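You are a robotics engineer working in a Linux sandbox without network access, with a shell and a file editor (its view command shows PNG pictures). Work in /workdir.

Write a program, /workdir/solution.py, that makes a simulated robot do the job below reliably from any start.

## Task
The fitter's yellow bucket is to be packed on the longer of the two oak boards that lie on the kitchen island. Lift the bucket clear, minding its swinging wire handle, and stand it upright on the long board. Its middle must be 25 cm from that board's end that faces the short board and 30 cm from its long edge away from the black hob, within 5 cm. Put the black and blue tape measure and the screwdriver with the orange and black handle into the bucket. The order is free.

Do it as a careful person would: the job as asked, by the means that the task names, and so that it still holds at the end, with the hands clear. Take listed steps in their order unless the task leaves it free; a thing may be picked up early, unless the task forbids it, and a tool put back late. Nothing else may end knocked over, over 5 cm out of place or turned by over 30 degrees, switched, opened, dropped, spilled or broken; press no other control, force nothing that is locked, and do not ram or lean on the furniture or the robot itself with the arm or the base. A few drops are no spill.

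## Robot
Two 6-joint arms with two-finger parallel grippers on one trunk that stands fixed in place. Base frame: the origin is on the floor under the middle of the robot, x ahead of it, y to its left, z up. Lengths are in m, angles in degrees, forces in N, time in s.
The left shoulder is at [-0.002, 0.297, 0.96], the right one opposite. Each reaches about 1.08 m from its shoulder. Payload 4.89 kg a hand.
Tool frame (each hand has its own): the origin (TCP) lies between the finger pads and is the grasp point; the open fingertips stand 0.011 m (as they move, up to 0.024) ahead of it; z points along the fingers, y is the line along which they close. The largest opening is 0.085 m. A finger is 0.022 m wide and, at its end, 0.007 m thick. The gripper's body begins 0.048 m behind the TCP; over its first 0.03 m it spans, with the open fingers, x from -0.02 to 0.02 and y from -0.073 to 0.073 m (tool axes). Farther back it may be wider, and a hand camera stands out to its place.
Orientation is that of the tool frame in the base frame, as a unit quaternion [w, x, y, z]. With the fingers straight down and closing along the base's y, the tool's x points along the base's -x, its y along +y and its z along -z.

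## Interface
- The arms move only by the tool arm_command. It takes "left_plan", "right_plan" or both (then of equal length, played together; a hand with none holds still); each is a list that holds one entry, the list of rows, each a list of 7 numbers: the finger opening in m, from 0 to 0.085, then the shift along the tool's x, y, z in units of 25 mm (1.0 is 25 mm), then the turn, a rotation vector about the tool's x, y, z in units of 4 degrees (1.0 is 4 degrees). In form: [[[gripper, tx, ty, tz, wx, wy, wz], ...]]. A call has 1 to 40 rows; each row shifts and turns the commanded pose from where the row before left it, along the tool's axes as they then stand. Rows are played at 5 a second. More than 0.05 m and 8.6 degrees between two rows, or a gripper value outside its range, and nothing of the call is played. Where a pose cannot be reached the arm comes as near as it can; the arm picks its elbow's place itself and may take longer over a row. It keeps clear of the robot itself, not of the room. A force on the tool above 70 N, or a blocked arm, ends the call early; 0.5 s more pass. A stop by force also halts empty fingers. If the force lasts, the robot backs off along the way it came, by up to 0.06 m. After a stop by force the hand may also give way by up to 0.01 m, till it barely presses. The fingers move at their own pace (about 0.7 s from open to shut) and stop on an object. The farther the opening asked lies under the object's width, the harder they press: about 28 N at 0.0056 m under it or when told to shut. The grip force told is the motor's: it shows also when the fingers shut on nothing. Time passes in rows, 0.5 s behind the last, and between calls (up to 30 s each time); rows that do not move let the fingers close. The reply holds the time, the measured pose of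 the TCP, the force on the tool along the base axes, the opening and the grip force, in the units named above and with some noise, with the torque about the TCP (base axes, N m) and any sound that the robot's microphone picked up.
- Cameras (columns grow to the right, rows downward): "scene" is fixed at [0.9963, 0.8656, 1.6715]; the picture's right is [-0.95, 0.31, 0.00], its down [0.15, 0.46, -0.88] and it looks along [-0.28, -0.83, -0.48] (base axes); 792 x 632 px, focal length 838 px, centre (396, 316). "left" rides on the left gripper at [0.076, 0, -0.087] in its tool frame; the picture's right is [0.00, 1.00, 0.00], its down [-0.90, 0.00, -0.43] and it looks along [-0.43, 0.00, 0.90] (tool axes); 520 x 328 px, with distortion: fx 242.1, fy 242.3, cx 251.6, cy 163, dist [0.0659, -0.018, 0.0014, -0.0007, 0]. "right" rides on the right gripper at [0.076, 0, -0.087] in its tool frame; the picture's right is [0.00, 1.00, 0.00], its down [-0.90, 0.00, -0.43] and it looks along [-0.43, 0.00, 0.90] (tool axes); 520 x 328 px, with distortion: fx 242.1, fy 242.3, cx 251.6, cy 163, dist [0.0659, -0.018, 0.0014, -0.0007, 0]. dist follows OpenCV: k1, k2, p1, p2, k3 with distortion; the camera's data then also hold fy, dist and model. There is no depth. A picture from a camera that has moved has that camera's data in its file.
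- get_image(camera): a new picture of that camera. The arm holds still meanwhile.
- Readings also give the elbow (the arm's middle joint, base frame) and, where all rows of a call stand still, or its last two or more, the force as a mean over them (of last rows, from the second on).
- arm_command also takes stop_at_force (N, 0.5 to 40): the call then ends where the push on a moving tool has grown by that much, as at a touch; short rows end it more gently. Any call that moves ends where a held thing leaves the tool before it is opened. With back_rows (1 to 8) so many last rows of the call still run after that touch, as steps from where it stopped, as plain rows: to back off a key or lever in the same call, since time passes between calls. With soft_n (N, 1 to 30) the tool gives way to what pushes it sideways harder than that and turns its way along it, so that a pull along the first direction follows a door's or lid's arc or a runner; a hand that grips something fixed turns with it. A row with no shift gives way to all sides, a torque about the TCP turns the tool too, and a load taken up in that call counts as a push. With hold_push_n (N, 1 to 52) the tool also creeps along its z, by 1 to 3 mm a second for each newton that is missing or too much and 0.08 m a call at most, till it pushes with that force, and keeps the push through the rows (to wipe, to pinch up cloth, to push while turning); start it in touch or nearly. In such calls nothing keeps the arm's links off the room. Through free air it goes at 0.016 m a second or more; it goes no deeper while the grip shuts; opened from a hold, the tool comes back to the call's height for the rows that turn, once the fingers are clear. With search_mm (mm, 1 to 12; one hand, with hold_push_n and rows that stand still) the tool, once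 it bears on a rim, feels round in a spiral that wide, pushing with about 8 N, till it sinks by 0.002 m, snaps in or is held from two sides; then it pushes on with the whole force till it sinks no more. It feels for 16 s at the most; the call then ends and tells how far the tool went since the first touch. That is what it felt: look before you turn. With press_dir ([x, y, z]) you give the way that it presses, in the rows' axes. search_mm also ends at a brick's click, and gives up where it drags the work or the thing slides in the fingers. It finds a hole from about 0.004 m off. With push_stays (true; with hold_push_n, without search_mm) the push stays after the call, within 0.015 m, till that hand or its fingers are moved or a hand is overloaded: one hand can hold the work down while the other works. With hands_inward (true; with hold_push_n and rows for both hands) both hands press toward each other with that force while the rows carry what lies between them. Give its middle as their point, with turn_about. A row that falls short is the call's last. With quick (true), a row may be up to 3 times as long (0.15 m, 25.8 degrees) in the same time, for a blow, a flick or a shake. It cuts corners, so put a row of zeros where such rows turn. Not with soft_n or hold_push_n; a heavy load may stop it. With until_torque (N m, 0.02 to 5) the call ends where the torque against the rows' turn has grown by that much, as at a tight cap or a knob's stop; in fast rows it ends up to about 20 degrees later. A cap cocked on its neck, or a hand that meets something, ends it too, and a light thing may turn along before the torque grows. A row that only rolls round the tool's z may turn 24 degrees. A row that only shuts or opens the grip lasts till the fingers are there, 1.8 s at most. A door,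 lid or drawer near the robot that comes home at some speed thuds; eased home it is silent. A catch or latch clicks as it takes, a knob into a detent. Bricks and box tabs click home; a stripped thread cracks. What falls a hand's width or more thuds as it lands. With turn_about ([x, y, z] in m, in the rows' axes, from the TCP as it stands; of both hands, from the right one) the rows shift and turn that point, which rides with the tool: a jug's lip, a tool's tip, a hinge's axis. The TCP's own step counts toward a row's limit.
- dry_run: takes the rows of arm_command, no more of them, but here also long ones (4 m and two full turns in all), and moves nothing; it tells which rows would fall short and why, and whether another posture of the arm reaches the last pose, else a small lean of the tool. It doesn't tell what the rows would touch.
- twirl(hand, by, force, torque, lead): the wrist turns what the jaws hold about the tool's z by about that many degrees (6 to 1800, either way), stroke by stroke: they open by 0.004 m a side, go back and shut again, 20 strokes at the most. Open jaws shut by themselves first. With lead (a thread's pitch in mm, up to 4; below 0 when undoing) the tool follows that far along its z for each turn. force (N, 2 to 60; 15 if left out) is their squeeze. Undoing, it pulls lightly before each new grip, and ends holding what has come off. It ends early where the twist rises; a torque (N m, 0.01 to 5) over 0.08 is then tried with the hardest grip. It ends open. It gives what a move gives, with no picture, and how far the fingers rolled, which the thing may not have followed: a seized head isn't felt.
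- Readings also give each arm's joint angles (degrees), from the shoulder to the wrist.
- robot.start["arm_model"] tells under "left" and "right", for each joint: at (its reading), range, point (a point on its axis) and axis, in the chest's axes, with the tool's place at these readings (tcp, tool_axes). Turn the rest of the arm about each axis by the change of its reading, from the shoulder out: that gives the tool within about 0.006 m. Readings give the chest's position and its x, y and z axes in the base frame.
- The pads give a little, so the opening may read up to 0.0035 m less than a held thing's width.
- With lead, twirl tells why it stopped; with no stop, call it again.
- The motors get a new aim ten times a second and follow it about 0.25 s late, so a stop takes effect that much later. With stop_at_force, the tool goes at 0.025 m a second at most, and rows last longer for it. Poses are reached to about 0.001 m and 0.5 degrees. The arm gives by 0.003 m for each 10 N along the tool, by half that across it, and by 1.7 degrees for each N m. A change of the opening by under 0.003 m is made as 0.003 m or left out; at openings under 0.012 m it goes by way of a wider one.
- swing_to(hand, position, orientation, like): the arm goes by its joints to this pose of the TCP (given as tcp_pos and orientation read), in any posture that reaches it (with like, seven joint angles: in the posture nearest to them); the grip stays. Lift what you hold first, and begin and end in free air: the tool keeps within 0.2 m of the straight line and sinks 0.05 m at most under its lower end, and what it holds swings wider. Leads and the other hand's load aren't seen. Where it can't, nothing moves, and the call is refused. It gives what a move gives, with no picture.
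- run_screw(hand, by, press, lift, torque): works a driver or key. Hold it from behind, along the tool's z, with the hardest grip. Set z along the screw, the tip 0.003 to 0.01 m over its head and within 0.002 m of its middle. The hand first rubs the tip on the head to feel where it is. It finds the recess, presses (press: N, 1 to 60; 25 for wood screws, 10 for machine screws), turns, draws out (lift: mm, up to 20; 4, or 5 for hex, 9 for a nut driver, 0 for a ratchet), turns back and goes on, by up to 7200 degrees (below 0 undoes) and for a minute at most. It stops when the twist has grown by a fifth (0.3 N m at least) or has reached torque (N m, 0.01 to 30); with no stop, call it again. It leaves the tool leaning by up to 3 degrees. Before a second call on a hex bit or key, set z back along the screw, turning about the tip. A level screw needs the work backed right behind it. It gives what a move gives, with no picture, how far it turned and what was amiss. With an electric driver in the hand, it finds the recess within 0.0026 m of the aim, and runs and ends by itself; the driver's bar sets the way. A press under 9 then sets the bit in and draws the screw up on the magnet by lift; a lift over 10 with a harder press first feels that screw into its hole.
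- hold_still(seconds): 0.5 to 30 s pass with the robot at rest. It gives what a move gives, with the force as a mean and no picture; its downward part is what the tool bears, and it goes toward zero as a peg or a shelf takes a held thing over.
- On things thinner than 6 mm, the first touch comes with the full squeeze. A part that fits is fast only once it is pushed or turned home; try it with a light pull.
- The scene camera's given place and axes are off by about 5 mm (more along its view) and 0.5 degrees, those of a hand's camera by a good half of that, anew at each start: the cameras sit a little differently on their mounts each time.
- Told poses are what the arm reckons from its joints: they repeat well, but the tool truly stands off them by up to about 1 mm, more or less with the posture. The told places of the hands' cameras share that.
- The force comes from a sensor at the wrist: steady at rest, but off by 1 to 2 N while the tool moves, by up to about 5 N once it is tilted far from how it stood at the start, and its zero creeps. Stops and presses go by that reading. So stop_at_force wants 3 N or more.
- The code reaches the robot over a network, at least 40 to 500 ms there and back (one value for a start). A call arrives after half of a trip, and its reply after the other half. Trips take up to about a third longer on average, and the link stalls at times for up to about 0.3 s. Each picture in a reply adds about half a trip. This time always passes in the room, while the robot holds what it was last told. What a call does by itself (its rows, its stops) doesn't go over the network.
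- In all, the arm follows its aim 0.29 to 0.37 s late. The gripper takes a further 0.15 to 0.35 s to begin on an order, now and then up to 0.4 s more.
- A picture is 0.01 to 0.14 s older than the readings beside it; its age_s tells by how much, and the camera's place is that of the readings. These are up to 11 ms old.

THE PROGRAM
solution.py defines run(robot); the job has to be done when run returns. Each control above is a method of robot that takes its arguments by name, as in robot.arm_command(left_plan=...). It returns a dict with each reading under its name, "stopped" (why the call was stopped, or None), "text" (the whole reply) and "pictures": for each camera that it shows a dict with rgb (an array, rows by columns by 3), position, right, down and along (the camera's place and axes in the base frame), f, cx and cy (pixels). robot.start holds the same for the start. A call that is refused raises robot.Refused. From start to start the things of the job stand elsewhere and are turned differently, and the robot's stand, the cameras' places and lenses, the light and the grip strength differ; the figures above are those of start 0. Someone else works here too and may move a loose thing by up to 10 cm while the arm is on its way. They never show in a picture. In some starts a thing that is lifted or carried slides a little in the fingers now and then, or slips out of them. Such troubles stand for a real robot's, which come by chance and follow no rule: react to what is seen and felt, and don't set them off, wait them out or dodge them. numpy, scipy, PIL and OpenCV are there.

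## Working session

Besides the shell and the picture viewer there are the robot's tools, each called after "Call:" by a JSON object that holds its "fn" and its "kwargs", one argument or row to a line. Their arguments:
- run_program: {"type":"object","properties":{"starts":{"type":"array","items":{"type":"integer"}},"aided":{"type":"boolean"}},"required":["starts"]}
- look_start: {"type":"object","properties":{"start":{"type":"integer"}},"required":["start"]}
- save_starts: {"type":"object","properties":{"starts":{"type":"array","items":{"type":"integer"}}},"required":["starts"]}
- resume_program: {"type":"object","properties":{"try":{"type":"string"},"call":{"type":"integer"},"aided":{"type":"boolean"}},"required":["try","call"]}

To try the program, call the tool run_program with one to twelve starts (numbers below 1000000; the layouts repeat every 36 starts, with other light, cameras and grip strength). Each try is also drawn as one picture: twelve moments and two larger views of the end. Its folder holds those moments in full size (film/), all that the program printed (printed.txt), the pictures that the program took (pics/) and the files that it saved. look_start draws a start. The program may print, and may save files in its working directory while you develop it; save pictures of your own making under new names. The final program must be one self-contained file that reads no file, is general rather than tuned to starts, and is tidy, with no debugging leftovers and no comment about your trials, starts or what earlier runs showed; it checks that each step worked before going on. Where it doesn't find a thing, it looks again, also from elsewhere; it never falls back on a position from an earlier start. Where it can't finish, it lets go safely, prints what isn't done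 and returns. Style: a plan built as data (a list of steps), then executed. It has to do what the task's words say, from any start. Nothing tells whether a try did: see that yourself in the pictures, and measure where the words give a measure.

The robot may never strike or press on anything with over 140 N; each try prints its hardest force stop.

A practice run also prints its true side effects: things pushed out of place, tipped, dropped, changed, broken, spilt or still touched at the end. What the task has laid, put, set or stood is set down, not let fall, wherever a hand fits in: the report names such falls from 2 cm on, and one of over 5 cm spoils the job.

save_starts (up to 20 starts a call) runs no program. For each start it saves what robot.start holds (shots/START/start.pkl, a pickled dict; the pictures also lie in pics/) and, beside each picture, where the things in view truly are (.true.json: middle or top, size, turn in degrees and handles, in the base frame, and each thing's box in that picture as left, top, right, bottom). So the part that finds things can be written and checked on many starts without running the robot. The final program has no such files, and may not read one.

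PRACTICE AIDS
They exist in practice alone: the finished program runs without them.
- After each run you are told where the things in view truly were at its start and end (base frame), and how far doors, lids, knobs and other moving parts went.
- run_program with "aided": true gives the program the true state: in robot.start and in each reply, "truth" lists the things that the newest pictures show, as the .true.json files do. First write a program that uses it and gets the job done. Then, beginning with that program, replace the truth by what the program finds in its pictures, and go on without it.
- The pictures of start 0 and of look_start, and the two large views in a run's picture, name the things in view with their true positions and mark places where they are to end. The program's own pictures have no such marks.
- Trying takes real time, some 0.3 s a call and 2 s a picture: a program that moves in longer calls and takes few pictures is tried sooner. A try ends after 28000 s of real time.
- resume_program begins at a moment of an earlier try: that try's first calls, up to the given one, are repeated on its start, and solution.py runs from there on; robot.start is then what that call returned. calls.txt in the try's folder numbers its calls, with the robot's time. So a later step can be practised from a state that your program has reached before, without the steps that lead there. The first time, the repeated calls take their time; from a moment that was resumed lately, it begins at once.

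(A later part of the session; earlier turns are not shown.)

```bash
cd /workdir; cat dev/src/10_head.py dev/src/20_vision.py
```

```text
"""Stand the yellow bucket on the long oak board and pack two tools into it.

The tools are laid aside, the left hand lifts the bucket by its rim onto the
long board's near corner, the right hand lowers the tools into it there and
then lifts it on to its place.  Lengths are in metres, angles in degrees, and
places are in the robot's base frame.
"""
from collections import Counter, namedtuple
from itertools import compress, product

import cv2
import numpy as np
from scipy.ndimage import map_coordinates
from scipy.spatial.transform import Rotation

BUCKET, TAPE, DRIVER = "bucket", "tape measure", "screwdriver"

# Places on the boards: (from the long edge away from the hob, from the long board's end at the short board).
GOAL, GOAL_SLACK = (0.30, 0.25), 0.025
LOADING_PLACES = [(0.15, 0.25), (0.15, 0.22), (0.15, 0.19), (0.15, 0.16), (0.13, 0.14)]
WAITING_PLACES = [GOAL, (0.30, 0.12), (0.30, 0.45), (0.15, 0.45), (0.15, 0.11)]
ASIDE = {DRIVER: [(0.21, 0.54), (0.23, 0.62), (0.16, 0.68), (0.33, 0.58), (0.16, 0.84)],
         TAPE: [(0.16, 0.73), (0.14, 0.82), (0.26, 0.76), (0.12, 0.60), (0.10, 0.50)]}
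TOUCH_PLACES = list(product((0.12, 0.22), (0.2, 0.3, 0.4, 0.5, 0.6, 0.7)))
LOOKING_PLACES = {BUCKET: [(0.28, -0.33), (0.25, 0.2), (0.25, 0.65)],
                  TAPE: [(0.22, 0.3), (0.22, 0.7), (0.2, 0.0), (0.45, 0.4), (0.22, -0.35), (0.22, 1.0)]}
LOOKING_PLACES[DRIVER] = LOOKING_PLACES[TAPE]
BOARD_DEPTH = 0.68

# Where the right hand stands for a first look at the island.
SURVEY_POINTS = [(0.39, -0.17, 1.36), (0.44, -0.38, 1.33), (0.30, -0.22, 1.38), (0.47, -0.12, 1.32), (0.34, -0.45, 1.36)]

# The bucket, from the middle of its foot.  Its x axis runs through the handle's ears, its y axis to the spout.
BUCKET_HEIGHT, BUCKET_FLOOR = 0.265, 0.004
FOOT_RADIUS, WALL_RADIUS, MOUTH_RADIUS, SPOUT_RADIUS = 0.102, 0.132, 0.137, 0.149
WIRE_RADIUS, WIRE_HEIGHT = 0.147, 0.248
PINCH_DEPTH, PINCH_RADIUS, PINCH_LEAN, PINCH_OPENING, PINCH_HOVER = 0.042, 0.130, 8.0, 0.06, 0.075
LIFT_HEIGHT, CARRY_HEIGHT = 0.065, 0.045
SIGHT_SLACK = 0.009

# The hand, in tool axes.
OPEN, RELEASE, HOVER = 0.085, 0.013, 0.10
CAMERA_PLACE = np.array([0.076, 0.0, -0.087])

UP = np.array([0.0, 0.0, 1.0])
FINGERS_DOWN = np.diag([-1.0, 1.0, -1.0])


class Setback(Exception):
    """A step did not work out; the robot has to look again and plan anew."""

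    patience = 6   # how often the same setback is put up with


class Slip(Setback):
    """A thing has left the fingers."""

    patience = 30


# ---------------------------------------------------------------- geometry

class Pose(namedtuple("Pose", "p R")):
    """A frame: its origin and a matrix whose columns are its axes."""

    def place(self, points):
        return self.p + np.asarray(points) @ self.R.T

    def then(self, other):
        return Pose(self.place(other.p), self.R @ other.R)

    def inverse(self):
        return Pose(-self.R.T @ self.p, self.R.T)

    def raised(self, height):
        return Pose(self.p + height * UP, self.R)

    def backed(self, distance):
        return Pose(self.p - distance * self.R[:, 2], self.R)

    @property
    def yaw(self):
        return bearing(self.R[:, 0])


def turn(yaw=0.0, pitch=0.0, roll=0.0):
    """Rotation about z, then the new y (positive dips x), then the new x."""
    return Rotation.from_euler("ZYX", [yaw, pitch, roll], degrees=True).as_matrix()


def hand_axes(yaw, lean=0.0, roll=0.0):
    """Fingers down and leaning towards `yaw`, which is also where the camera looks."""
    return turn(yaw, -lean, roll) @ FINGERS_DOWN


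def heading(yaw):
    yaw = np.radians(yaw)
    return np.stack([np.cos(yaw), np.sin(yaw), 0.0 * yaw], -1)


def bearing(vector):
    return np.degrees(np.arctan2(vector[1], vector[0]))


def wrap(angle):
    return (angle + 180.0) % 360.0 - 180.0


def flat_distance(a, b):
    return np.linalg.norm((np.asarray(a) - b)[..., :2], axis=-1)


def angle_between(R0, R1):
    return np.degrees(Rotation.from_matrix(R0.T @ R1).magnitude())


def yaw_between(R0, R1):
    change = R1 @ R0.T
    return np.degrees(np.arctan2(change[1, 0] - change[0, 1], change[0, 0] + change[1, 1]))


def ring(radius, height, count=72):
    return radius * heading(np.arange(count) * 360.0 / count) + height * UP


def distance_to_way(point, start, end):
    run = (end - start) * [1, 1, 0]
    return flat_distance(point, start + np.clip((point - start) @ run / (run @ run + 1e-9), 0, 1) * run)


def fingertip(opening):
    """How far the fingertips stand ahead of the TCP."""
    return 0.024 - 0.013 * (opening / OPEN) ** 2


class Board(namedtuple("Board", "corner across along")):
    """The long board's top: its corner by the robot and the short board, and its two edges."""

    def at(self, u, v):
        return self.corner + u * self.across + v * self.along

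    def measure(self, point):
        return (point - self.corner) @ self.across, (point - self.corner) @ self.along


# ---------------------------------------------------------------- the tools' shapes

# The screwdriver's x axis runs from its middle to its tip; this is its handle's radius along x.
HANDLE_PROFILE = [(-0.102, 0.011), (-0.096, 0.0150), (-0.070, 0.0163), (-0.045, 0.0150),
                  (-0.022, 0.0122), (-0.006, 0.0120)]
DRIVER_GRIP = -0.052
# The tape measure's x axis is its length, y its thickness and z its height when it stands.
TAPE_SIZE = np.array([0.072, 0.032, 0.067])

# How each tool can lie on a board: the height of its middle and its roll.  The first way suits packing.
LIES = {DRIVER: [(0.015, 0.0)], TAPE: [(TAPE_SIZE[2] / 2, 0.0), (TAPE_SIZE[1] / 2, 90.0)]}
# The room left under a tool as it passes over the rim; the tape measure may hang lower than it was taken.
RIM_ROOM = {DRIVER: 0.03, TAPE: 0.04}

# Each tool as balls (x, y, z, radius), for keeping clear of it.
BALLS = {
    DRIVER: np.array([[x, 0, 0, 0.0155] for x in np.linspace(-0.087, -0.02, 5)]
                     + [[x, 0, 0, 0.003] for x in np.linspace(0.0, 0.099, 8)]),
    TAPE: np.array([[x, 0, z, 0.016] for x in (-0.02, 0, 0.02) for z in (-0.0175, 0, 0.0175)]),
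}


def placed_balls(name, pose):
    return np.c_[pose.place(BALLS[name][:, :3]), BALLS[name][:, 3]]


def underside(name, pose):
    balls = placed_balls(name, pose)
    return (balls[:, 2] - balls[:, 3]).min()


def toppled(tool):
    """Only the tape measure can be."""
    return abs(tool.R[2, 2]) < 0.7


# ---------------------------------------------------------------- pictures

class Picture:
    """One picture with its camera, and how strongly each pixel shows the things' colours."""

    def __init__(self, shot, opening=None):
        self.camera = Pose(np.array(shot["position"]), np.array([shot["right"], shot["down"], shot["along"]]).T)
        self.focal = np.array([shot["f"], shot.get("fy", shot["f"])])
        self.centre = np.array([shot["cx"], shot["cy"]])
        self.distortion = np.array(shot.get("dist", np.zeros(5)), float)
        self.rgb = cv2.GaussianBlur(np.asarray(shot["rgb"], np.float32), (0, 0), 0.8) + 1.0
        self.free = np.ones(self.rgb.shape[:2], bool)
        if opening is not None:
            self.hide_fingers(opening)
        red, green, blue = np.moveaxis(self.rgb, 2, 0)
        light = np.percentile(red[self.free], 70)
        self.darkness = -np.log(green / light + 0.05)
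        self.redness = (red - green) / (red + 0.05 * light)
        self.blueness = (blue - red) / (blue + 0.15 * light)
        self.yellowness = (green - blue) / (green + 0.3 * light) - 2 * np.maximum(0, np.abs(self.redness - 0.12) - 0.17)

    def within(self, polygon):
        corners = np.round(np.clip(polygon, -5000, 5000)).astype(np.int32)
        return cv2.fillPoly(np.zeros(self.free.shape, np.uint8), [corners], 1) > 0

    def hide_balls(self, balls):
        for *middle, radius in balls:
            middle = np.array(middle)
            self.free &= ~self.within(self.project(middle) + ring(radius + 0.007, 0, 16)[:, :2] * self.scale_at(middle))

    def hide_fingers(self, opening):
        finger = np.array([(0, 0.10), (0.14, 0.10), (0.32, 0.31), (0.66, 0.35), (1.2, 0.7), (0.07, 0.7), (0, 0.42)])
        for side in (-1, 1):
            self.free &= ~self.within((finger + [4.1 * opening - 0.035, 0]) * [side, 1] * self.focal + self.centre)
        self.free[int(self.centre[1] + 0.61 * self.focal[1]):] = False

    def project(self, points):
        """Pixels of the points; those behind the camera come out far outside the picture."""
        x, y, z = np.moveaxis((points - self.camera.p) @ self.camera.R, -1, 0)
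        x, y = x / np.maximum(z, 1e-3), y / np.maximum(z, 1e-3)
        k1, k2, p1, p2, k3 = self.distortion
        r2 = np.minimum(x * x + y * y, 2.0)
        gain, near = 1 + r2 * (k1 + r2 * (k2 + r2 * k3)), r2 < 2.0
        return self.centre + self.focal * np.stack([x * gain + near * (2 * p1 * x * y + p2 * (r2 + 2 * x * x)),
                                                    y * gain + near * (2 * p2 * x * y + p1 * (r2 + 2 * y * y))], -1)

    def ray(self, pixel):
        matrix = np.array([[self.focal[0], 0, self.centre[0]], [0, self.focal[1], self.centre[1]], [0, 0, 1]])
        x, y = cv2.undistortPoints(np.array([[pixel]], float), matrix, self.distortion).ravel()
        return self.camera.R @ [x, y, 1.0]

    def point_at_height(self, pixel, height):
        ray = self.ray(pixel)
        return self.camera.p + ray * (height - self.camera.p[2]) / min(ray[2], -0.05)

    def scale_at(self, point):
        """Pixels to the metre at a point."""
        return self.focal[0] / max(0.02, (point - self.camera.p) @ self.camera.R[:, 2])

    def sample(self, shade, pixels):
        """The shade at the pixels; NaN where they are hidden or outside the picture."""
        where = [pixels[..., 1], pixels[..., 0]]
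        seen = map_coordinates(self.free.view(np.uint8), where, order=0) > 0
        return np.where(seen, map_coordinates(shade, where, order=1, mode="nearest"), np.nan)

    def look_up(self, shade, points):
        return self.sample(shade, self.project(points))

    def blobs(self, mask):
        """The middle and area of each patch of the mask, the largest first."""
        _, _, stats, middles = cv2.connectedComponentsWithStats((mask & self.free).astype(np.uint8))
        return sorted(zip(middles[1:], stats[1:, cv2.CC_STAT_AREA]), key=lambda blob: -blob[1])


def mean_of_seen(values, otherwise=0.0, axis=None):
    seen = np.isfinite(values)
    count = seen.sum(axis)
    return np.where(count > 0, np.where(seen, values, 0.0).sum(axis) / np.maximum(count, 1), otherwise)


def outline(picture, shape, pose, count=90):
    """Points round a convex thing, and their outward normals in the picture."""
    corners = pose.place(shape)
    pixels = picture.project(corners)
    first = cv2.convexHull(pixels.astype(np.float32), returnPoints=False).ravel()
    second = np.roll(first, -1)
    edges = pixels[second] - pixels[first]
    marks = np.r_[0, np.cumsum(np.linalg.norm(corners[second] - corners[first], axis=1))]
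    steps = np.interp(np.linspace(0, marks[-1], count, endpoint=False), marks, np.arange(len(marks)))
    edge, share = steps.astype(int), (steps % 1)[:, None]
    normals = edges[edge, ::-1] * [1, -1] / (np.linalg.norm(edges[edge], axis=1, keepdims=True) + 1e-9)
    return (1 - share) * corners[first[edge]] + share * corners[second[edge]], normals


def edge_steps(picture, shade, points, normals, reach):
    """How much the shade falls outwards, at each pixel within `reach` pixels of the outline's points."""
    offsets = np.arange(-reach - 2, reach + 3)
    profile = picture.sample(shade, picture.project(points)[:, None] + offsets[:, None] * normals[:, None])
    return profile[:, :-4] - profile[:, 4:], offsets[2:-2]


Fit = namedtuple("Fit", "pose support seen")


def fit_outline(picture, shade, contrast, shape, pose, reaches, turning=True):
    """Slide and turn a thing till its outline lies where the shade falls by `contrast`.

    `reaches` are the distances searched, round by round.  The fit tells what share
    of the outline is seen, and what share of that lies on an edge.
    """
    radius = np.linalg.norm(shape[:, :2], axis=1).max()
    for reach in reaches:
        points, normals = outline(picture, shape, pose)
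        span = int(np.clip(reach * picture.scale_at(points.mean(0)), 2, 60))
        steps, offsets = edge_steps(picture, shade, points, normals, span)
        steps = np.nan_to_num(steps) * (1 - 0.5 * (offsets / span) ** 2)
        miss, trust = offsets[steps.argmax(1)], np.clip(steps.max(1) / contrast, 0, 1) ** 2
        pixels = picture.project(points)
        moves = [[1, 0, 0], [0, 1, 0], turning * np.cross(UP, points - pose.p) / radius]
        J = np.stack([((picture.project(points + 1e-4 * np.array(move)) - pixels) * normals).sum(1) / 1e-4
                      for move in moves], 1)
        weights = trust
        for _ in range(6):
            change = np.linalg.solve(J.T @ (weights[:, None] * J) + 1e5 * np.eye(3), J.T @ (weights * miss))
            weights = trust / (1 + ((miss - J @ change) / (1 + span / 6)) ** 2)
        pose = Pose(pose.p + change * [1, 1, 0], turn(np.clip(np.degrees(change[2] / radius), -25, 25)) @ pose.R)
    points, normals = outline(picture, shape, pose)
    span = int(np.clip(0.003 * picture.scale_at(points.mean(0)), 1, 6))
    strength = np.clip(edge_steps(picture, shade, points, normals, span)[0].max(1) / contrast, 0, 1)
    sides = np.floor(np.arctan2(normals[:, 1], normals[:, 0]) / (np.pi / 4))
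    by_side = np.array([mean_of_seen(strength[sides == side], np.nan) for side in np.unique(sides)])
    return Fit(pose, float(mean_of_seen(strength) + mean_of_seen(by_side)) / 2, np.isfinite(strength).mean())


def grid(xs, ys, height):
    return np.stack(np.broadcast_arrays(xs[:, None], ys[None], height), -1)


# ---------------------------------------------------------------- finding the boards

def worktop_height(first, second):
    """The height at which two pictures of the worktop match best, or None."""
    heights, matches = np.arange(0.65, 1.15, 0.004), []
    shift = heading(bearing(second.camera.p - first.camera.p))[:2]
    for height in heights:
        points = grid(np.arange(0.35, 1.1, 0.005), np.arange(-0.5, 0.4, 0.005), height)
        a, b = (np.tensordot(shift, np.gradient(picture.look_up(picture.darkness, points)), 1)
                for picture in (first, second))
        a, b = (np.where(np.isfinite(a + b), np.tanh(slope / 0.03), 0.0) for slope in (a, b))
        matches.append((a * b).sum() / (np.sqrt((a * a).sum() * (b * b).sum()) + 1e-6))
    DBG['h']=(max(matches),np.median(matches))
    return heights[np.argmax(matches)] if max(matches) > np.median(matches) + 0.08 else None


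def find_edge(pictures, origin, yaw, lengths, offsets, slack):
    """The strongest straight edge that is lighter on its left, running about along `yaw` near the origin.

    Returns its strength, a point of it and its direction.
    """
    best = (0.0, None, None)
    for direction in yaw + np.arange(-slack, slack + 0.1, 0.5):
        points = origin + offsets[:, None, None] * heading(direction + 90.0) + lengths[:, None] * heading(direction)
        views = np.stack([picture.look_up(picture.darkness, points) for picture in pictures])
        steps = np.clip(views[:, :-4] - views[:, 4:], -0.3, 0.3)
        strength = np.nansum(steps, axis=(0, 2)) / np.maximum(np.isfinite(steps).sum((0, 2)), len(lengths))
        if strength.max() > best[0]:
            best = (strength.max(), origin + offsets[strength.argmax() + 2] * heading(direction + 90.0), direction)
    return best


def find_board(pictures, height):
    """The long board, from its edge that faces the robot and its end at the gap between the boards; or None."""
    near, point, yaw = find_edge(pictures, np.array([0.6, 0.0, height]), -90.0,
                                 np.arange(-0.3, 0.7, 0.01), np.arange(-0.25, 0.25, 0.002), 12.0)
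    if near < 0.1:
        return None
    end, corner, _ = find_edge(pictures, point, yaw - 90.0,
                               np.arange(-0.5, -0.02, 0.005), np.arange(-0.4, 0.4, 0.002), 0.0)
    DBG['e']=(near,end)
    return Board(corner, heading(yaw + 90.0), heading(yaw)) if end > 0.1 else None


def barest_first(board, pictures, places):
    """The places' points, the farthest from all that does not show as bare wood first."""
    points = board.at(np.arange(0.02, 0.4, 0.005)[:, None, None], np.arange(0.02, 0.9, 0.005)[:, None])
    shade = np.fmax(*(picture.look_up(picture.darkness + picture.yellowness, points) for picture in pictures))
    taken = points[~(shade < np.nanmedian(shade) + 0.3)]
    return sorted((board.at(*place) for place in places), key=lambda spot: -flat_distance(taken, spot).min(initial=1))


# ---------------------------------------------------------------- finding the bucket

MOUTH = np.r_[ring(MOUTH_RADIUS, BUCKET_HEIGHT), [[0.0, SPOUT_RADIUS, BUCKET_HEIGHT]]]


def inside_of(picture, bucket):
    """The pixels that show the bucket's inside."""
    if picture.camera.p[2] < bucket.p[2] + BUCKET_HEIGHT + 0.03:
        return np.zeros_like(picture.free)
    return picture.within(picture.project(bucket.place(ring(WALL_RADIUS - 0.004, BUCKET_HEIGHT))))


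def fit_bucket(picture, guess):
    return fit_outline(picture, picture.yellowness, 0.12, MOUTH, guess, (0.02, 0.015, 0.01, 0.006), turning=False)


def mouth_contrast(picture, feet, count):
    """Round the mouths of buckets standing at `feet`: how much yellower it is inside than outside."""
    inside, outside = (picture.look_up(picture.yellowness, feet + ring(MOUTH_RADIUS + off, BUCKET_HEIGHT, count))
                       for off in (-0.016, 0.016))
    return np.clip(inside - outside, -0.2, 0.2)


def search_bucket(picture, height):
    feet = grid(np.arange(0.35, 1.3, 0.015), np.arange(-1.0, 1.0, 0.015), height).reshape(-1, 1, 3)
    return feet[np.nansum(mouth_contrast(picture, feet, 24), axis=1).argmax(), 0]


def spout_yaw(picture, foot):
    """The bucket's yaw, from where its spout bulges out of the round mouth; None if no spout shows."""
    angles, radii = np.arange(0.0, 360.0, 2.0), MOUTH_RADIUS + np.arange(-0.012, 0.024, 0.001)
    shade = picture.look_up(picture.yellowness, foot + BUCKET_HEIGHT * UP + radii[:, None, None] * heading(angles))
    shade = np.clip(shade, np.nanmedian(shade[:4]) - 0.14, None)
    steps = shade[:-5] - shade[5:]
    flank = np.arange(17)
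    bulge = np.round(np.maximum(0.0, 1 - flank / 11.0) * (SPOUT_RADIUS - MOUTH_RADIUS) * 1000).astype(int)
    rows = np.arange(5, 15)[:, None, None]
    gains = []
    for side in (-1, 1):
        columns = (np.arange(len(angles))[:, None] + side * flank) % len(angles)
        spout, plain = (np.nansum(steps[rows + shape, columns], axis=2) for shape in (bulge, 0 * bulge))
        gains.append((spout - plain.max(0)) / len(flank))
    gain = np.max(gains, axis=1).min(0)
    DBG['s']=gain.max(),np.sort(gain[np.abs(wrap(angles-angles[gain.argmax()]))>30])[-1]
    return angles[gain.argmax()] - 90.0 if gain.max() > 0.014 else None


def wire_shows(picture, bucket, side):
    """The share of the way from ear to ear, round one side of the bucket (1 or -1 in y), that shows grey wire."""
    pixels = picture.project(bucket.place(WIRE_RADIUS * heading(side * np.arange(6.0, 175.0, 4.0)) + WIRE_HEIGHT * UP))
    normals = np.gradient(pixels, axis=0)[:, ::-1] * [1, -1]
    normals /= np.linalg.norm(normals, axis=1, keepdims=True)
    shade = picture.sample(picture.yellowness, pixels[:, None] + np.arange(-10, 11)[:, None] * normals[:, None])
    light = picture.sample(picture.darkness, pixels[:, None] + np.arange(-5, 6)[:, None] * normals[:, None]) < 0.8
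    beside, wire = np.minimum(shade[:, :-10], shade[:, 10:]), shade[:, 5:-5]
    return (light & (wire < 0.65 * beside) & (wire < beside - 0.03)).any(1).mean()


# ---------------------------------------------------------------- finding the tools

def tape_shape():
    rim = ring(0.035, 0.0, 20)[:, [0, 2, 1]]
    body = np.r_[rim, [[-0.033, 0, -0.0335], [0.033, 0, -0.0335]]]
    return np.concatenate([part + [0, side * half, 0] for part, half in ((body, 0.014), (0.7 * rim, 0.019))
                           for side in (-1, 1)])


SHAPES = {TAPE: tape_shape(),
          DRIVER: np.concatenate([ring(radius, x, 12)[:, ::-1] for x, radius in HANDLE_PROFILE])}
HANDLE_ENDS, HANDLE_MIDDLE = (-0.013, -0.095), np.linspace(-0.072, -0.036, 5)


def along_x(xs, y=0.0):
    return np.stack(np.broadcast_arrays(np.asarray(xs, float), y, 0.0), -1)


def seeds(picture, mask, height, least, most):
    """Places of the mask's patches that are between `least` and `most` across, if they lie at that height."""
    places = []
    for pixel, area in picture.blobs(mask)[:60]:
        place = picture.point_at_height(pixel, height)
        if area >= 3 and least < np.sqrt(area) / picture.scale_at(place) < most:
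            places.append(place)
    return places


def tape_guesses(picture, floor):
    """Poses, standing and lying, on the dark patch round each spot of blue."""
    middles = []
    for middle in seeds(picture, picture.blueness > 0.1, floor + 0.035, 0.003, 0.06):
        for radius in (0.055, 0.05, 0.045):
            points = middle + grid(np.linspace(-radius, radius, 21), np.linspace(-radius, radius, 21), 0.0)
            dark = picture.look_up(picture.darkness + 2 * np.maximum(picture.blueness - picture.redness, -0.5), points)
            weights = np.nan_to_num(np.clip(dark - np.nanpercentile(dark, 30) - 0.3, 0, 0.4)) + 1e-6
            weights *= flat_distance(points, middle) < radius
            middle = (weights[..., None] * points).sum((0, 1)) / weights.sum()
        if all(flat_distance(middle, other) > 0.012 for other in middles):
            middles.append(middle)
    return [Pose(picture.point_at_height(picture.project(middle), floor + height), turn(yaw, 0, roll))
            for middle, (height, roll) in product(middles[:4], LIES[TAPE])
            for yaw in (range(0, 360, 45) if roll else range(0, 180, 30))]


def tape_likeness(picture, pose):
    """From 0 to 1: is the thing dark, with some blue?"""
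    rim = outline(picture, SHAPES[TAPE], pose, 40)[0] - pose.p
    inside, outside = pose.p + np.sqrt(np.linspace(0.02, 0.9, 10))[:, None, None] * rim, pose.p + 1.35 * rim
    ground = np.percentile(np.nan_to_num(picture.look_up(picture.darkness, outside), nan=1.0), 30)
    blue = picture.look_up(picture.blueness, inside)
    dark = (picture.look_up(picture.darkness, inside) > ground + 0.3) | (blue > 0.05)
    DBG['l']=(dark.sum() / max(1, np.isfinite(blue).sum()), (blue > 0.05).mean())
    return min(1.0, dark.sum() / max(1, np.isfinite(blue).sum()) / 0.7, (blue > 0.05).mean() / 0.02)


def find_dark_lump(picture, floor):
    """A rough pose of a dark thing of the tape measure's size, for when none of its blue shows; or None."""
    dark = picture.darkness > np.median(picture.darkness[picture.free]) + 0.7
    return next((Pose(place, np.eye(3)) for place in seeds(picture, dark, floor + 0.03, 0.03, 0.09)), None)


def driver_guesses(picture, floor):
    """Poses with an end of the handle on a spot of orange and its middle on something dark."""
    orange = picture.redness > max(0.29, np.median(picture.redness[picture.free]) + 0.12)
    yaws, guesses = np.arange(0.0, 360.0, 7.5), []
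    for spot, end in product(seeds(picture, orange, floor + 0.015, 0.006, 0.045), HANDLE_ENDS):
        middles = spot + (HANDLE_MIDDLE - end)[:, None, None] * heading(yaws)
        dark = mean_of_seen(picture.look_up(picture.darkness - 2 * picture.redness, middles), -1.0, axis=0)
        guesses += [(dark.max() - np.median(dark), Pose(spot - end * heading(yaw), turn(yaw)))
                    for yaw in yaws[dark.argmax()] + [-8, 0, 8]]
    return [pose for _, pose in sorted(guesses, key=lambda guess: -guess[0])[:48]]


def driver_likeness(picture, pose):
    """From 0 to 1: is the handle black behind an orange neck, with a shaft ahead of it?"""
    def colour(xs, y=0.0, z=0.008):
        points = pose.place(along_x(xs, y) + z * UP)
        return np.stack([picture.look_up(picture.darkness, points), picture.look_up(picture.redness, points)])

    middle = mean_of_seen(colour(HANDLE_MIDDLE), np.nan, axis=1)
    ground = np.fmin(*(mean_of_seen(colour(HANDLE_MIDDLE, y, 0.0)[0], np.nan) for y in (-0.03, 0.03)))
    black = middle[0] - ground
    neck = np.nan_to_num(colour(np.linspace(-0.018, -0.006, 5)) - middle[:, None])
    orange = np.minimum(-neck[0] / 0.15, neck[1] / 0.1).max()
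    across = along_x(np.linspace(0.006, 0.06, 12)[:, None], np.linspace(-0.014, 0.014, 15))
    grey = picture.look_up(picture.darkness + 2 * picture.blueness, pose.place(across))
    ridge = grey[:, 3:-3].max(1) - np.maximum(grey[:, :2].mean(1), grey[:, -2:].mean(1))
    shaft = np.nanmedian(ridge) if np.isfinite(ridge).sum() > 2 else 0.12
    DBG['l']=(black,orange,shaft)
    handle = np.nan_to_num(np.clip([black / 0.4, orange], 0, 1)).min()
    return handle * np.interp(shaft, [0.04, 0.2], [0.75, 1.0])


def find_tool(picture, name, floor, plausible, guess=None):
    """The pose of a tool that lies at the floor's height and at a plausible place, or None."""
    if name == TAPE:
        guesses, likeness = tape_guesses(picture, floor), tape_likeness
        shade = picture.darkness + picture.blueness
    else:
        guesses, likeness = driver_guesses(picture, floor), driver_likeness
        shade = picture.darkness + 3 * picture.redness
    best, best_score = None, 0.6
    DBG['f']=None
    for pose in ([guess] if guess else []) + guesses:
        if plausible(pose.p):
            fit = fit_outline(picture, shade, 0.4, SHAPES[name], pose, (0.012, 0.01, 0.007, 0.005, 0.004))
            score = fit.support * likeness(picture, fit.pose) * min(1.0, fit.seen + 0.25) + 0.08 * (pose is guess)
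            if score > best_score and plausible(fit.pose.p):
                best, best_score = fit.pose, score
                DBG['f']=(score,fit.support,fit.seen,*DBG['l'])
    return best
```

```bash
cd /workdir; cat dev/src/30_arm.py dev/src/50_plan.py
```

```text
# ---------------------------------------------------------------- the arms

class Kinematics:
    """One arm's joints, from the model that the robot tells; works on many poses at once."""

    JOINTS = [0, 1, 3, 4, 5, 6]
    LEAST_ELBOW, LIMIT_MARGIN = 10.0, 4.0

    def __init__(self, start, side):
        model = start["arm_model"][side]
        chest = Pose(np.array(start["chest position"]), np.array(start["chest axes"]).T)
        self.rest = np.radians(model["at"])[self.JOINTS]
        limits = np.array(model["range"])[self.JOINTS] + [self.LIMIT_MARGIN, -self.LIMIT_MARGIN]
        limits[2, 0] = self.LEAST_ELBOW
        self.low, self.high = np.radians(limits).T
        self.points = chest.place(np.array(model["point"])[self.JOINTS])
        axes = np.array(model["axis"])[self.JOINTS] @ chest.R.T
        self.axes = axes / np.linalg.norm(axes, axis=1, keepdims=True)
        self.tool = chest.then(Pose(np.array(model["tcp"]), np.array(model["tool_axes"]).T))

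    def forward(self, q):
        """The tool's origins and axes, and a point on each joint's axis with that axis."""
        R, shift = np.tile(np.eye(3), (len(q), 1, 1)), np.zeros((len(q), 3))
        points, axes = [], []
        for point, axis, angle in zip(self.points, self.axes, (q - self.rest).T):
            points.append(R @ point + shift)
            axes.append(R @ axis)
            R = R @ Rotation.from_rotvec(angle[:, None] * axis).as_matrix()
            shift = points[-1] - R @ point
        return R @ self.tool.p + shift, R @ self.tool.R, np.stack(points, 1), np.stack(axes, 1)

    def solve(self, poses):
        """Joint angles for the poses, in the posture of the start, and which poses they reach."""
        goal_p, goal_R = np.array([p for p, _ in poses]), np.array([R for _, R in poses])
        q = np.tile(self.rest, (len(poses), 1))
        for _ in range(16):
            p, R, points, axes = self.forward(q)
            error = np.c_[goal_p - p, 0.3 * (goal_R[:, :, 2] - R[:, :, 2])]
            J = np.concatenate([np.cross(axes, p[:, None] - points),
                                0.3 * np.cross(axes, R[:, None, :, 2])], 2)[:, :5]
            step = np.linalg.solve(J @ J.transpose(0, 2, 1) + 2e-5 * np.eye(5), J @ error[..., None])[..., 0]
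            step /= np.maximum(1.0, np.abs(step).max(1, keepdims=True) / 0.4)
            q[:, :5] = np.clip(q[:, :5] + step, self.low[:5], self.high[:5])
        roll = np.arctan2((np.cross(R[:, :, 0], goal_R[:, :, 0]) * axes[:, 5]).sum(1),
                          (R[:, :, 0] * goal_R[:, :, 0]).sum(1))
        q[:, 5] = np.radians(wrap(np.degrees(q[:, 5] + roll)))
        return q, (np.linalg.norm(error, axis=1) < 0.001) & (self.low[5] < q[:, 5]) & (q[:, 5] < self.high[5])

    def balls(self, q, opening, load=None):
        """The arm from the elbow on, the hand and its load, as balls (x, y, z, radius)."""
        p, R, points, axes = self.forward(q)
        elbow, wrist1, wrist2 = points[:, 2], points[:, 3], points[:, 4]
        wrist3 = wrist2 + axes[:, 4] * ((p - wrist2) * axes[:, 4]).sum(1, keepdims=True)
        centres, radii = [], []
        for start, end, beyond, count, radius in ((wrist1, elbow, 0.04, 20, 0.057), (wrist1, wrist2, 0.0, 7, 0.04),
                                                  (wrist2, wrist3, 0.17, 7, 0.04),
                                                  (wrist3, p - 0.1 * R[:, :, 2], 0.0, 7, 0.04)):
            centres += [start + t * (end - start) for t in np.linspace(-beyond, 1, count)]
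            radii += [radius] * count
        hand = [[0.081, 0, -0.097, 0.03], [0, 0, -0.065, 0.022]]
        for side in (-1, 1):
            hand += [[0, side * 0.03, -0.068, 0.02], [0, side * (0.048 + 0.13 * opening), -0.066, 0.014],
                     [0, side * (0.017 + opening / 2), -0.022, 0.015],
                     [0, side * (0.001 + opening / 2), fingertip(opening) - 0.010, 0.010]]
        for ball in hand + ([] if load is None else list(load)):
            centres.append(p + R @ np.array(ball[:3]))
            radii.append(ball[3])
        return np.stack(centres, 1), np.array(radii)


def interpolate(start, end, stride, long_way):
    """Poses along a straight line, eased at both ends, yawing the short or the long way round."""
    yaw = yaw_between(start.R, end.R)
    if long_way:
        yaw -= np.copysign(360.0, yaw)
    tilt = Rotation.from_matrix(start.R.T @ turn(-yaw) @ end.R).as_rotvec()
    swing = abs(yaw) + np.degrees(np.linalg.norm(tilt))
    count = int(np.ceil(1.5 * max(np.linalg.norm(end.p - start.p) / stride, swing / min(8.0, 250 * stride), 0.1)))
    t = np.arange(1, count + 1) / count
    return [Pose(start.p + s * (end.p - start.p), turn(s * yaw) @ start.R @ Rotation.from_rotvec(s * tilt).as_matrix())
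            for s in t * t * (3 - 2 * t)]


class Arm:
    """Moves one hand and keeps track of what it holds."""

    def __init__(self, link, side):
        self.link, self.side = link, side
        self.model = Kinematics(link.robot.start, side)
        self.grip = min(OPEN, self.opening)
        self.holding = self.in_hand = self.held_width = None

    def reading(self, name):
        return self.link.state[f"{self.side}_{name}"]

    @property
    def pose(self):
        w, x, y, z = self.reading("orientation")
        return Pose(np.array(self.reading("tcp_pos")), Rotation.from_quat([x, y, z, w]).as_matrix())

    @property
    def opening(self):
        return self.reading("opening")

    @property
    def load(self):
        return placed_balls(self.holding, self.in_hand) if self.holding in BALLS else None

    @property
    def still_holds(self):
        if self.holding == BUCKET:
            return self.opening > 0.004
        return self.holding is not None and self.opening > 0.6 * self.held_width

    def bearing_to(self, point):
        return bearing(point - self.model.points[0])

    def reaches(self, poses):
        return self.model.solve(poses)[1]

    def within_reach(self, pose):
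        """The pose, with the fingers leaning away from the arm as much as it takes to get there."""
        outward = heading(self.bearing_to(pose.p))
        leans = Rotation.from_rotvec(np.outer(range(0, 50, 8), np.cross(outward, UP)), degrees=True).as_matrix()
        reached = self.reaches([Pose(pose.p + 0.015 * outward, lean @ pose.R) for lean in leans])
        return Pose(pose.p, leans[np.argmax(reached)] @ pose.R)

    def route(self, stops, stride=0.04, start=None):
        """The poses and joint angles of a way through the stops, or None if the arm cannot follow it."""
        here, poses, angles = start or self.pose, [], []
        for stop in stops:
            for long_way in (False, True):
                leg = interpolate(here, stop, stride, long_way)
                q, reached = self.model.solve([here] + leg)
                if reached[1 + len(leg) // 3:].all() and np.abs(np.diff(q, axis=0)).max() < np.radians(40):
                    break
            else:
                return None
            here, poses, angles = stop, poses + leg, angles + list(q[1:])
        return poses, np.array(angles)

    def follow(self, poses, touch=None):
        """Play the poses; with `touch`, stop at a push of that many newtons.  True if all were played."""
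        rows, here = [], self.pose
        for pose in poses:
            step = here.inverse().then(pose)
            rotation = Rotation.from_matrix(step.R).as_rotvec(degrees=True)
            rows.append([self.grip, *(step.p / 0.025).tolist(), *(rotation / 4.0).tolist()])
            here = pose
        options = {} if touch is None else {"stop_at_force": touch}
        stopped = any(self.link.play(self.side, rows[i:i + 40], **options) for i in range(0, len(rows), 40))
        if stopped and self.holding:
            self.link.pause()   # fingers that have lost their hold take a moment to shut
        return not stopped

    def move(self, *stops, stride=0.04, touch=None):
        """Go straight from stop to stop.  True unless something halted the hand."""
        route = self.route(stops, stride)
        if route is None:
            raise Setback(f"the {self.side} hand cannot reach that far")
        return self.follow(route[0], touch)

    def draw_back(self, distance):
        """Draw the fingers off what they have touched, as far as the arm's reach allows."""
        here = self.pose
        for share, way in product((1.0, 0.75, 0.5, 0.25), (here.backed, here.raised)):
            if self.route([way(share * distance)], 0.02):
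                self.move(way(share * distance), stride=0.02)
                return

    def lower(self, pose):
        """Go down to the pose, the last of the way gently, unless something is touched before."""
        if self.move(pose.raised(0.02), stride=0.008, touch=5):
            self.move(pose, stride=0.003, touch=4)

        if abs(opening - self.grip) > 0.001:
            self.grip = float(opening)
            self.link.play(self.side, [[self.grip, 0, 0, 0, 0, 0, 0]] * 2)

    def let_go(self, opening):
        self.set_grip(min(OPEN, opening))
        self.holding = self.in_hand = self.held_width = None

    def force(self):
        """The force on the hand at rest."""
        self.link.pause()
        return np.array(self.reading("contact_force"))

    def picture(self):
        picture = Picture(self.link.robot.get_image(camera=self.side)["pictures"][self.side], self.opening)
        if self.holding in BALLS:
            picture.hide_balls(placed_balls(self.holding, self.pose.then(self.in_hand)))
        return picture


class Link:
    """The calls to the robot and its newest readings."""

    def __init__(self, robot):
        self.robot, self.state = robot, robot.start

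    def play(self, side, rows, **options):
        """Play rows on one hand; returns why they were stopped, or None."""
        self.state = self.robot.arm_command(**{f"{side}_plan": [rows]}, **options)
        return self.state["stopped"]

    def pause(self):
        self.state = self.robot.hold_still(seconds=0.5)


# ---------------------------------------------------------------- the plan

Step = namedtuple("Step", "words action arguments")


def free_hands(job):
    """Set down whatever a hand still holds, and note where a thing that slipped must have fallen."""
    for arm in (job.left, job.right):
        name = arm.holding
        if name == BUCKET:
            set_bucket_down(job, arm)
        elif name and arm.still_holds:
            lay_down(job, name)
        elif name:
            lying = job.tools[name]
            job.tools[name] = Pose(np.r_[arm.pose.then(arm.in_hand).p[:2], lying.p[2]], lying.R)
            arm.let_go(arm.grip)


def inspect(job):
    """See the tools in the bucket and the bucket at its place."""
    for name in set(job.packed) - set(look_into_bucket(job, list(job.packed))):
        locate_tool(job, name)
    if shortcomings(job):
        raise Setback("the job is not yet as asked")


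def park_hands(job):
    for arm in sorted((job.left, job.right), key=lambda arm: -arm.pose.p[0]):
        job.park(arm)


def shortcomings(job):
    faults = [f"the {name} is not in the bucket" for name in (TAPE, DRIVER) if name not in job.packed]
    if not (job.board and job.bucket and flat_distance(job.bucket.p, job.board.at(*GOAL)) <= GOAL_SLACK + 0.01):
        faults.append("the bucket does not stand at its place on the long board")
    return faults


def survey_plan(job):
    """The steps that find out how things stand."""
    plan = [Step("free the hands", free_hands, ())]
    if not job.board_felt:
        plan += [Step("find the boards", locate_board, ()), Step("feel the board's height", feel_board, ())]
    return plan + [Step("find the bucket", locate_bucket, ()), Step("find the tools", locate_tools, ())]


def waiting_place(job):
    """A place for the bucket, with a free way to it, that is as far from the tools as can be; or None."""
    places = [job.board.at(*place) for place in WAITING_PLACES]
    return max((place for place in places if not tools_in_the_way(job, place)), default=None,
               key=lambda place: min(flat_distance(pose.p, place) for pose in job.tools.values()))


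def work_plan(job):
    """The steps that are left to do, as things stand."""
    plan, stand, loading, goal = [], job.bucket.p, job.loading_place(), job.board.at(*GOAL)
    hemmed_in = {name: pose.p for name, pose in job.tools.items() if choose_grasp(job, name)[0] is None}
    if any(flat_distance(spot, stand) < 0.3 for spot in hemmed_in.values()) and waiting_place(job) is not None:
        stand = waiting_place(job)
        plan.append(Step("lift the bucket away from the tools", carry_bucket, (stand,)))
    to_move = job.tools and flat_distance(stand, loading) > 0.035
    for name in sorted(job.tools, key=hemmed_in.__contains__):
        pose = job.tools[name]
        hems_in = any(other != name and flat_distance(pose.p, spot) < 0.22 for other, spot in hemmed_in.items())
        if toppled(pose) or hems_in or to_move and distance_to_way(pose.p, stand, loading) < 0.27:
            plan.append(Step(f"set the {name} aside", lay_aside, (name,)))
    if to_move:
        stand = loading
        plan.append(Step("lift the bucket to the long board's near corner", carry_bucket, (loading,)))
    plan += [Step(f"put the {name} into the bucket", pack, (name,)) for name in (DRIVER, TAPE) if name in job.tools]
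    if flat_distance(stand, goal) > GOAL_SLACK:
        plan.append(Step("lift the bucket to its place", carry_bucket, (goal,)))
    return plan + [Step("look the job over", inspect, ())]


def execute(job, plan):
    """Do the steps in their order; returns the setback that ends them early, or None."""
    for step in plan:
        try:
            step.action(job, *step.arguments)
        except (Setback, job.right.link.robot.Refused) as trouble:
            print(f"Could not {step.words}: {trouble}.")
            return trouble if isinstance(trouble, Setback) else Setback("a call was refused")
    return None


def run(robot):
    job, setbacks = Job(robot), Counter()
    while setback := execute(job, survey_plan(job)) or execute(job, work_plan(job)):
        setbacks[str(setback)] += 1
        if setbacks[str(setback)] > setback.patience:
            break
    for step in (Step("free the hands", free_hands, ()), Step("draw the hands back", park_hands, ())):
        execute(job, [step])
    faults = shortcomings(job)
    print("Not done: " + "; ".join(faults) + "." if faults else "The packed bucket stands at its place.")
```

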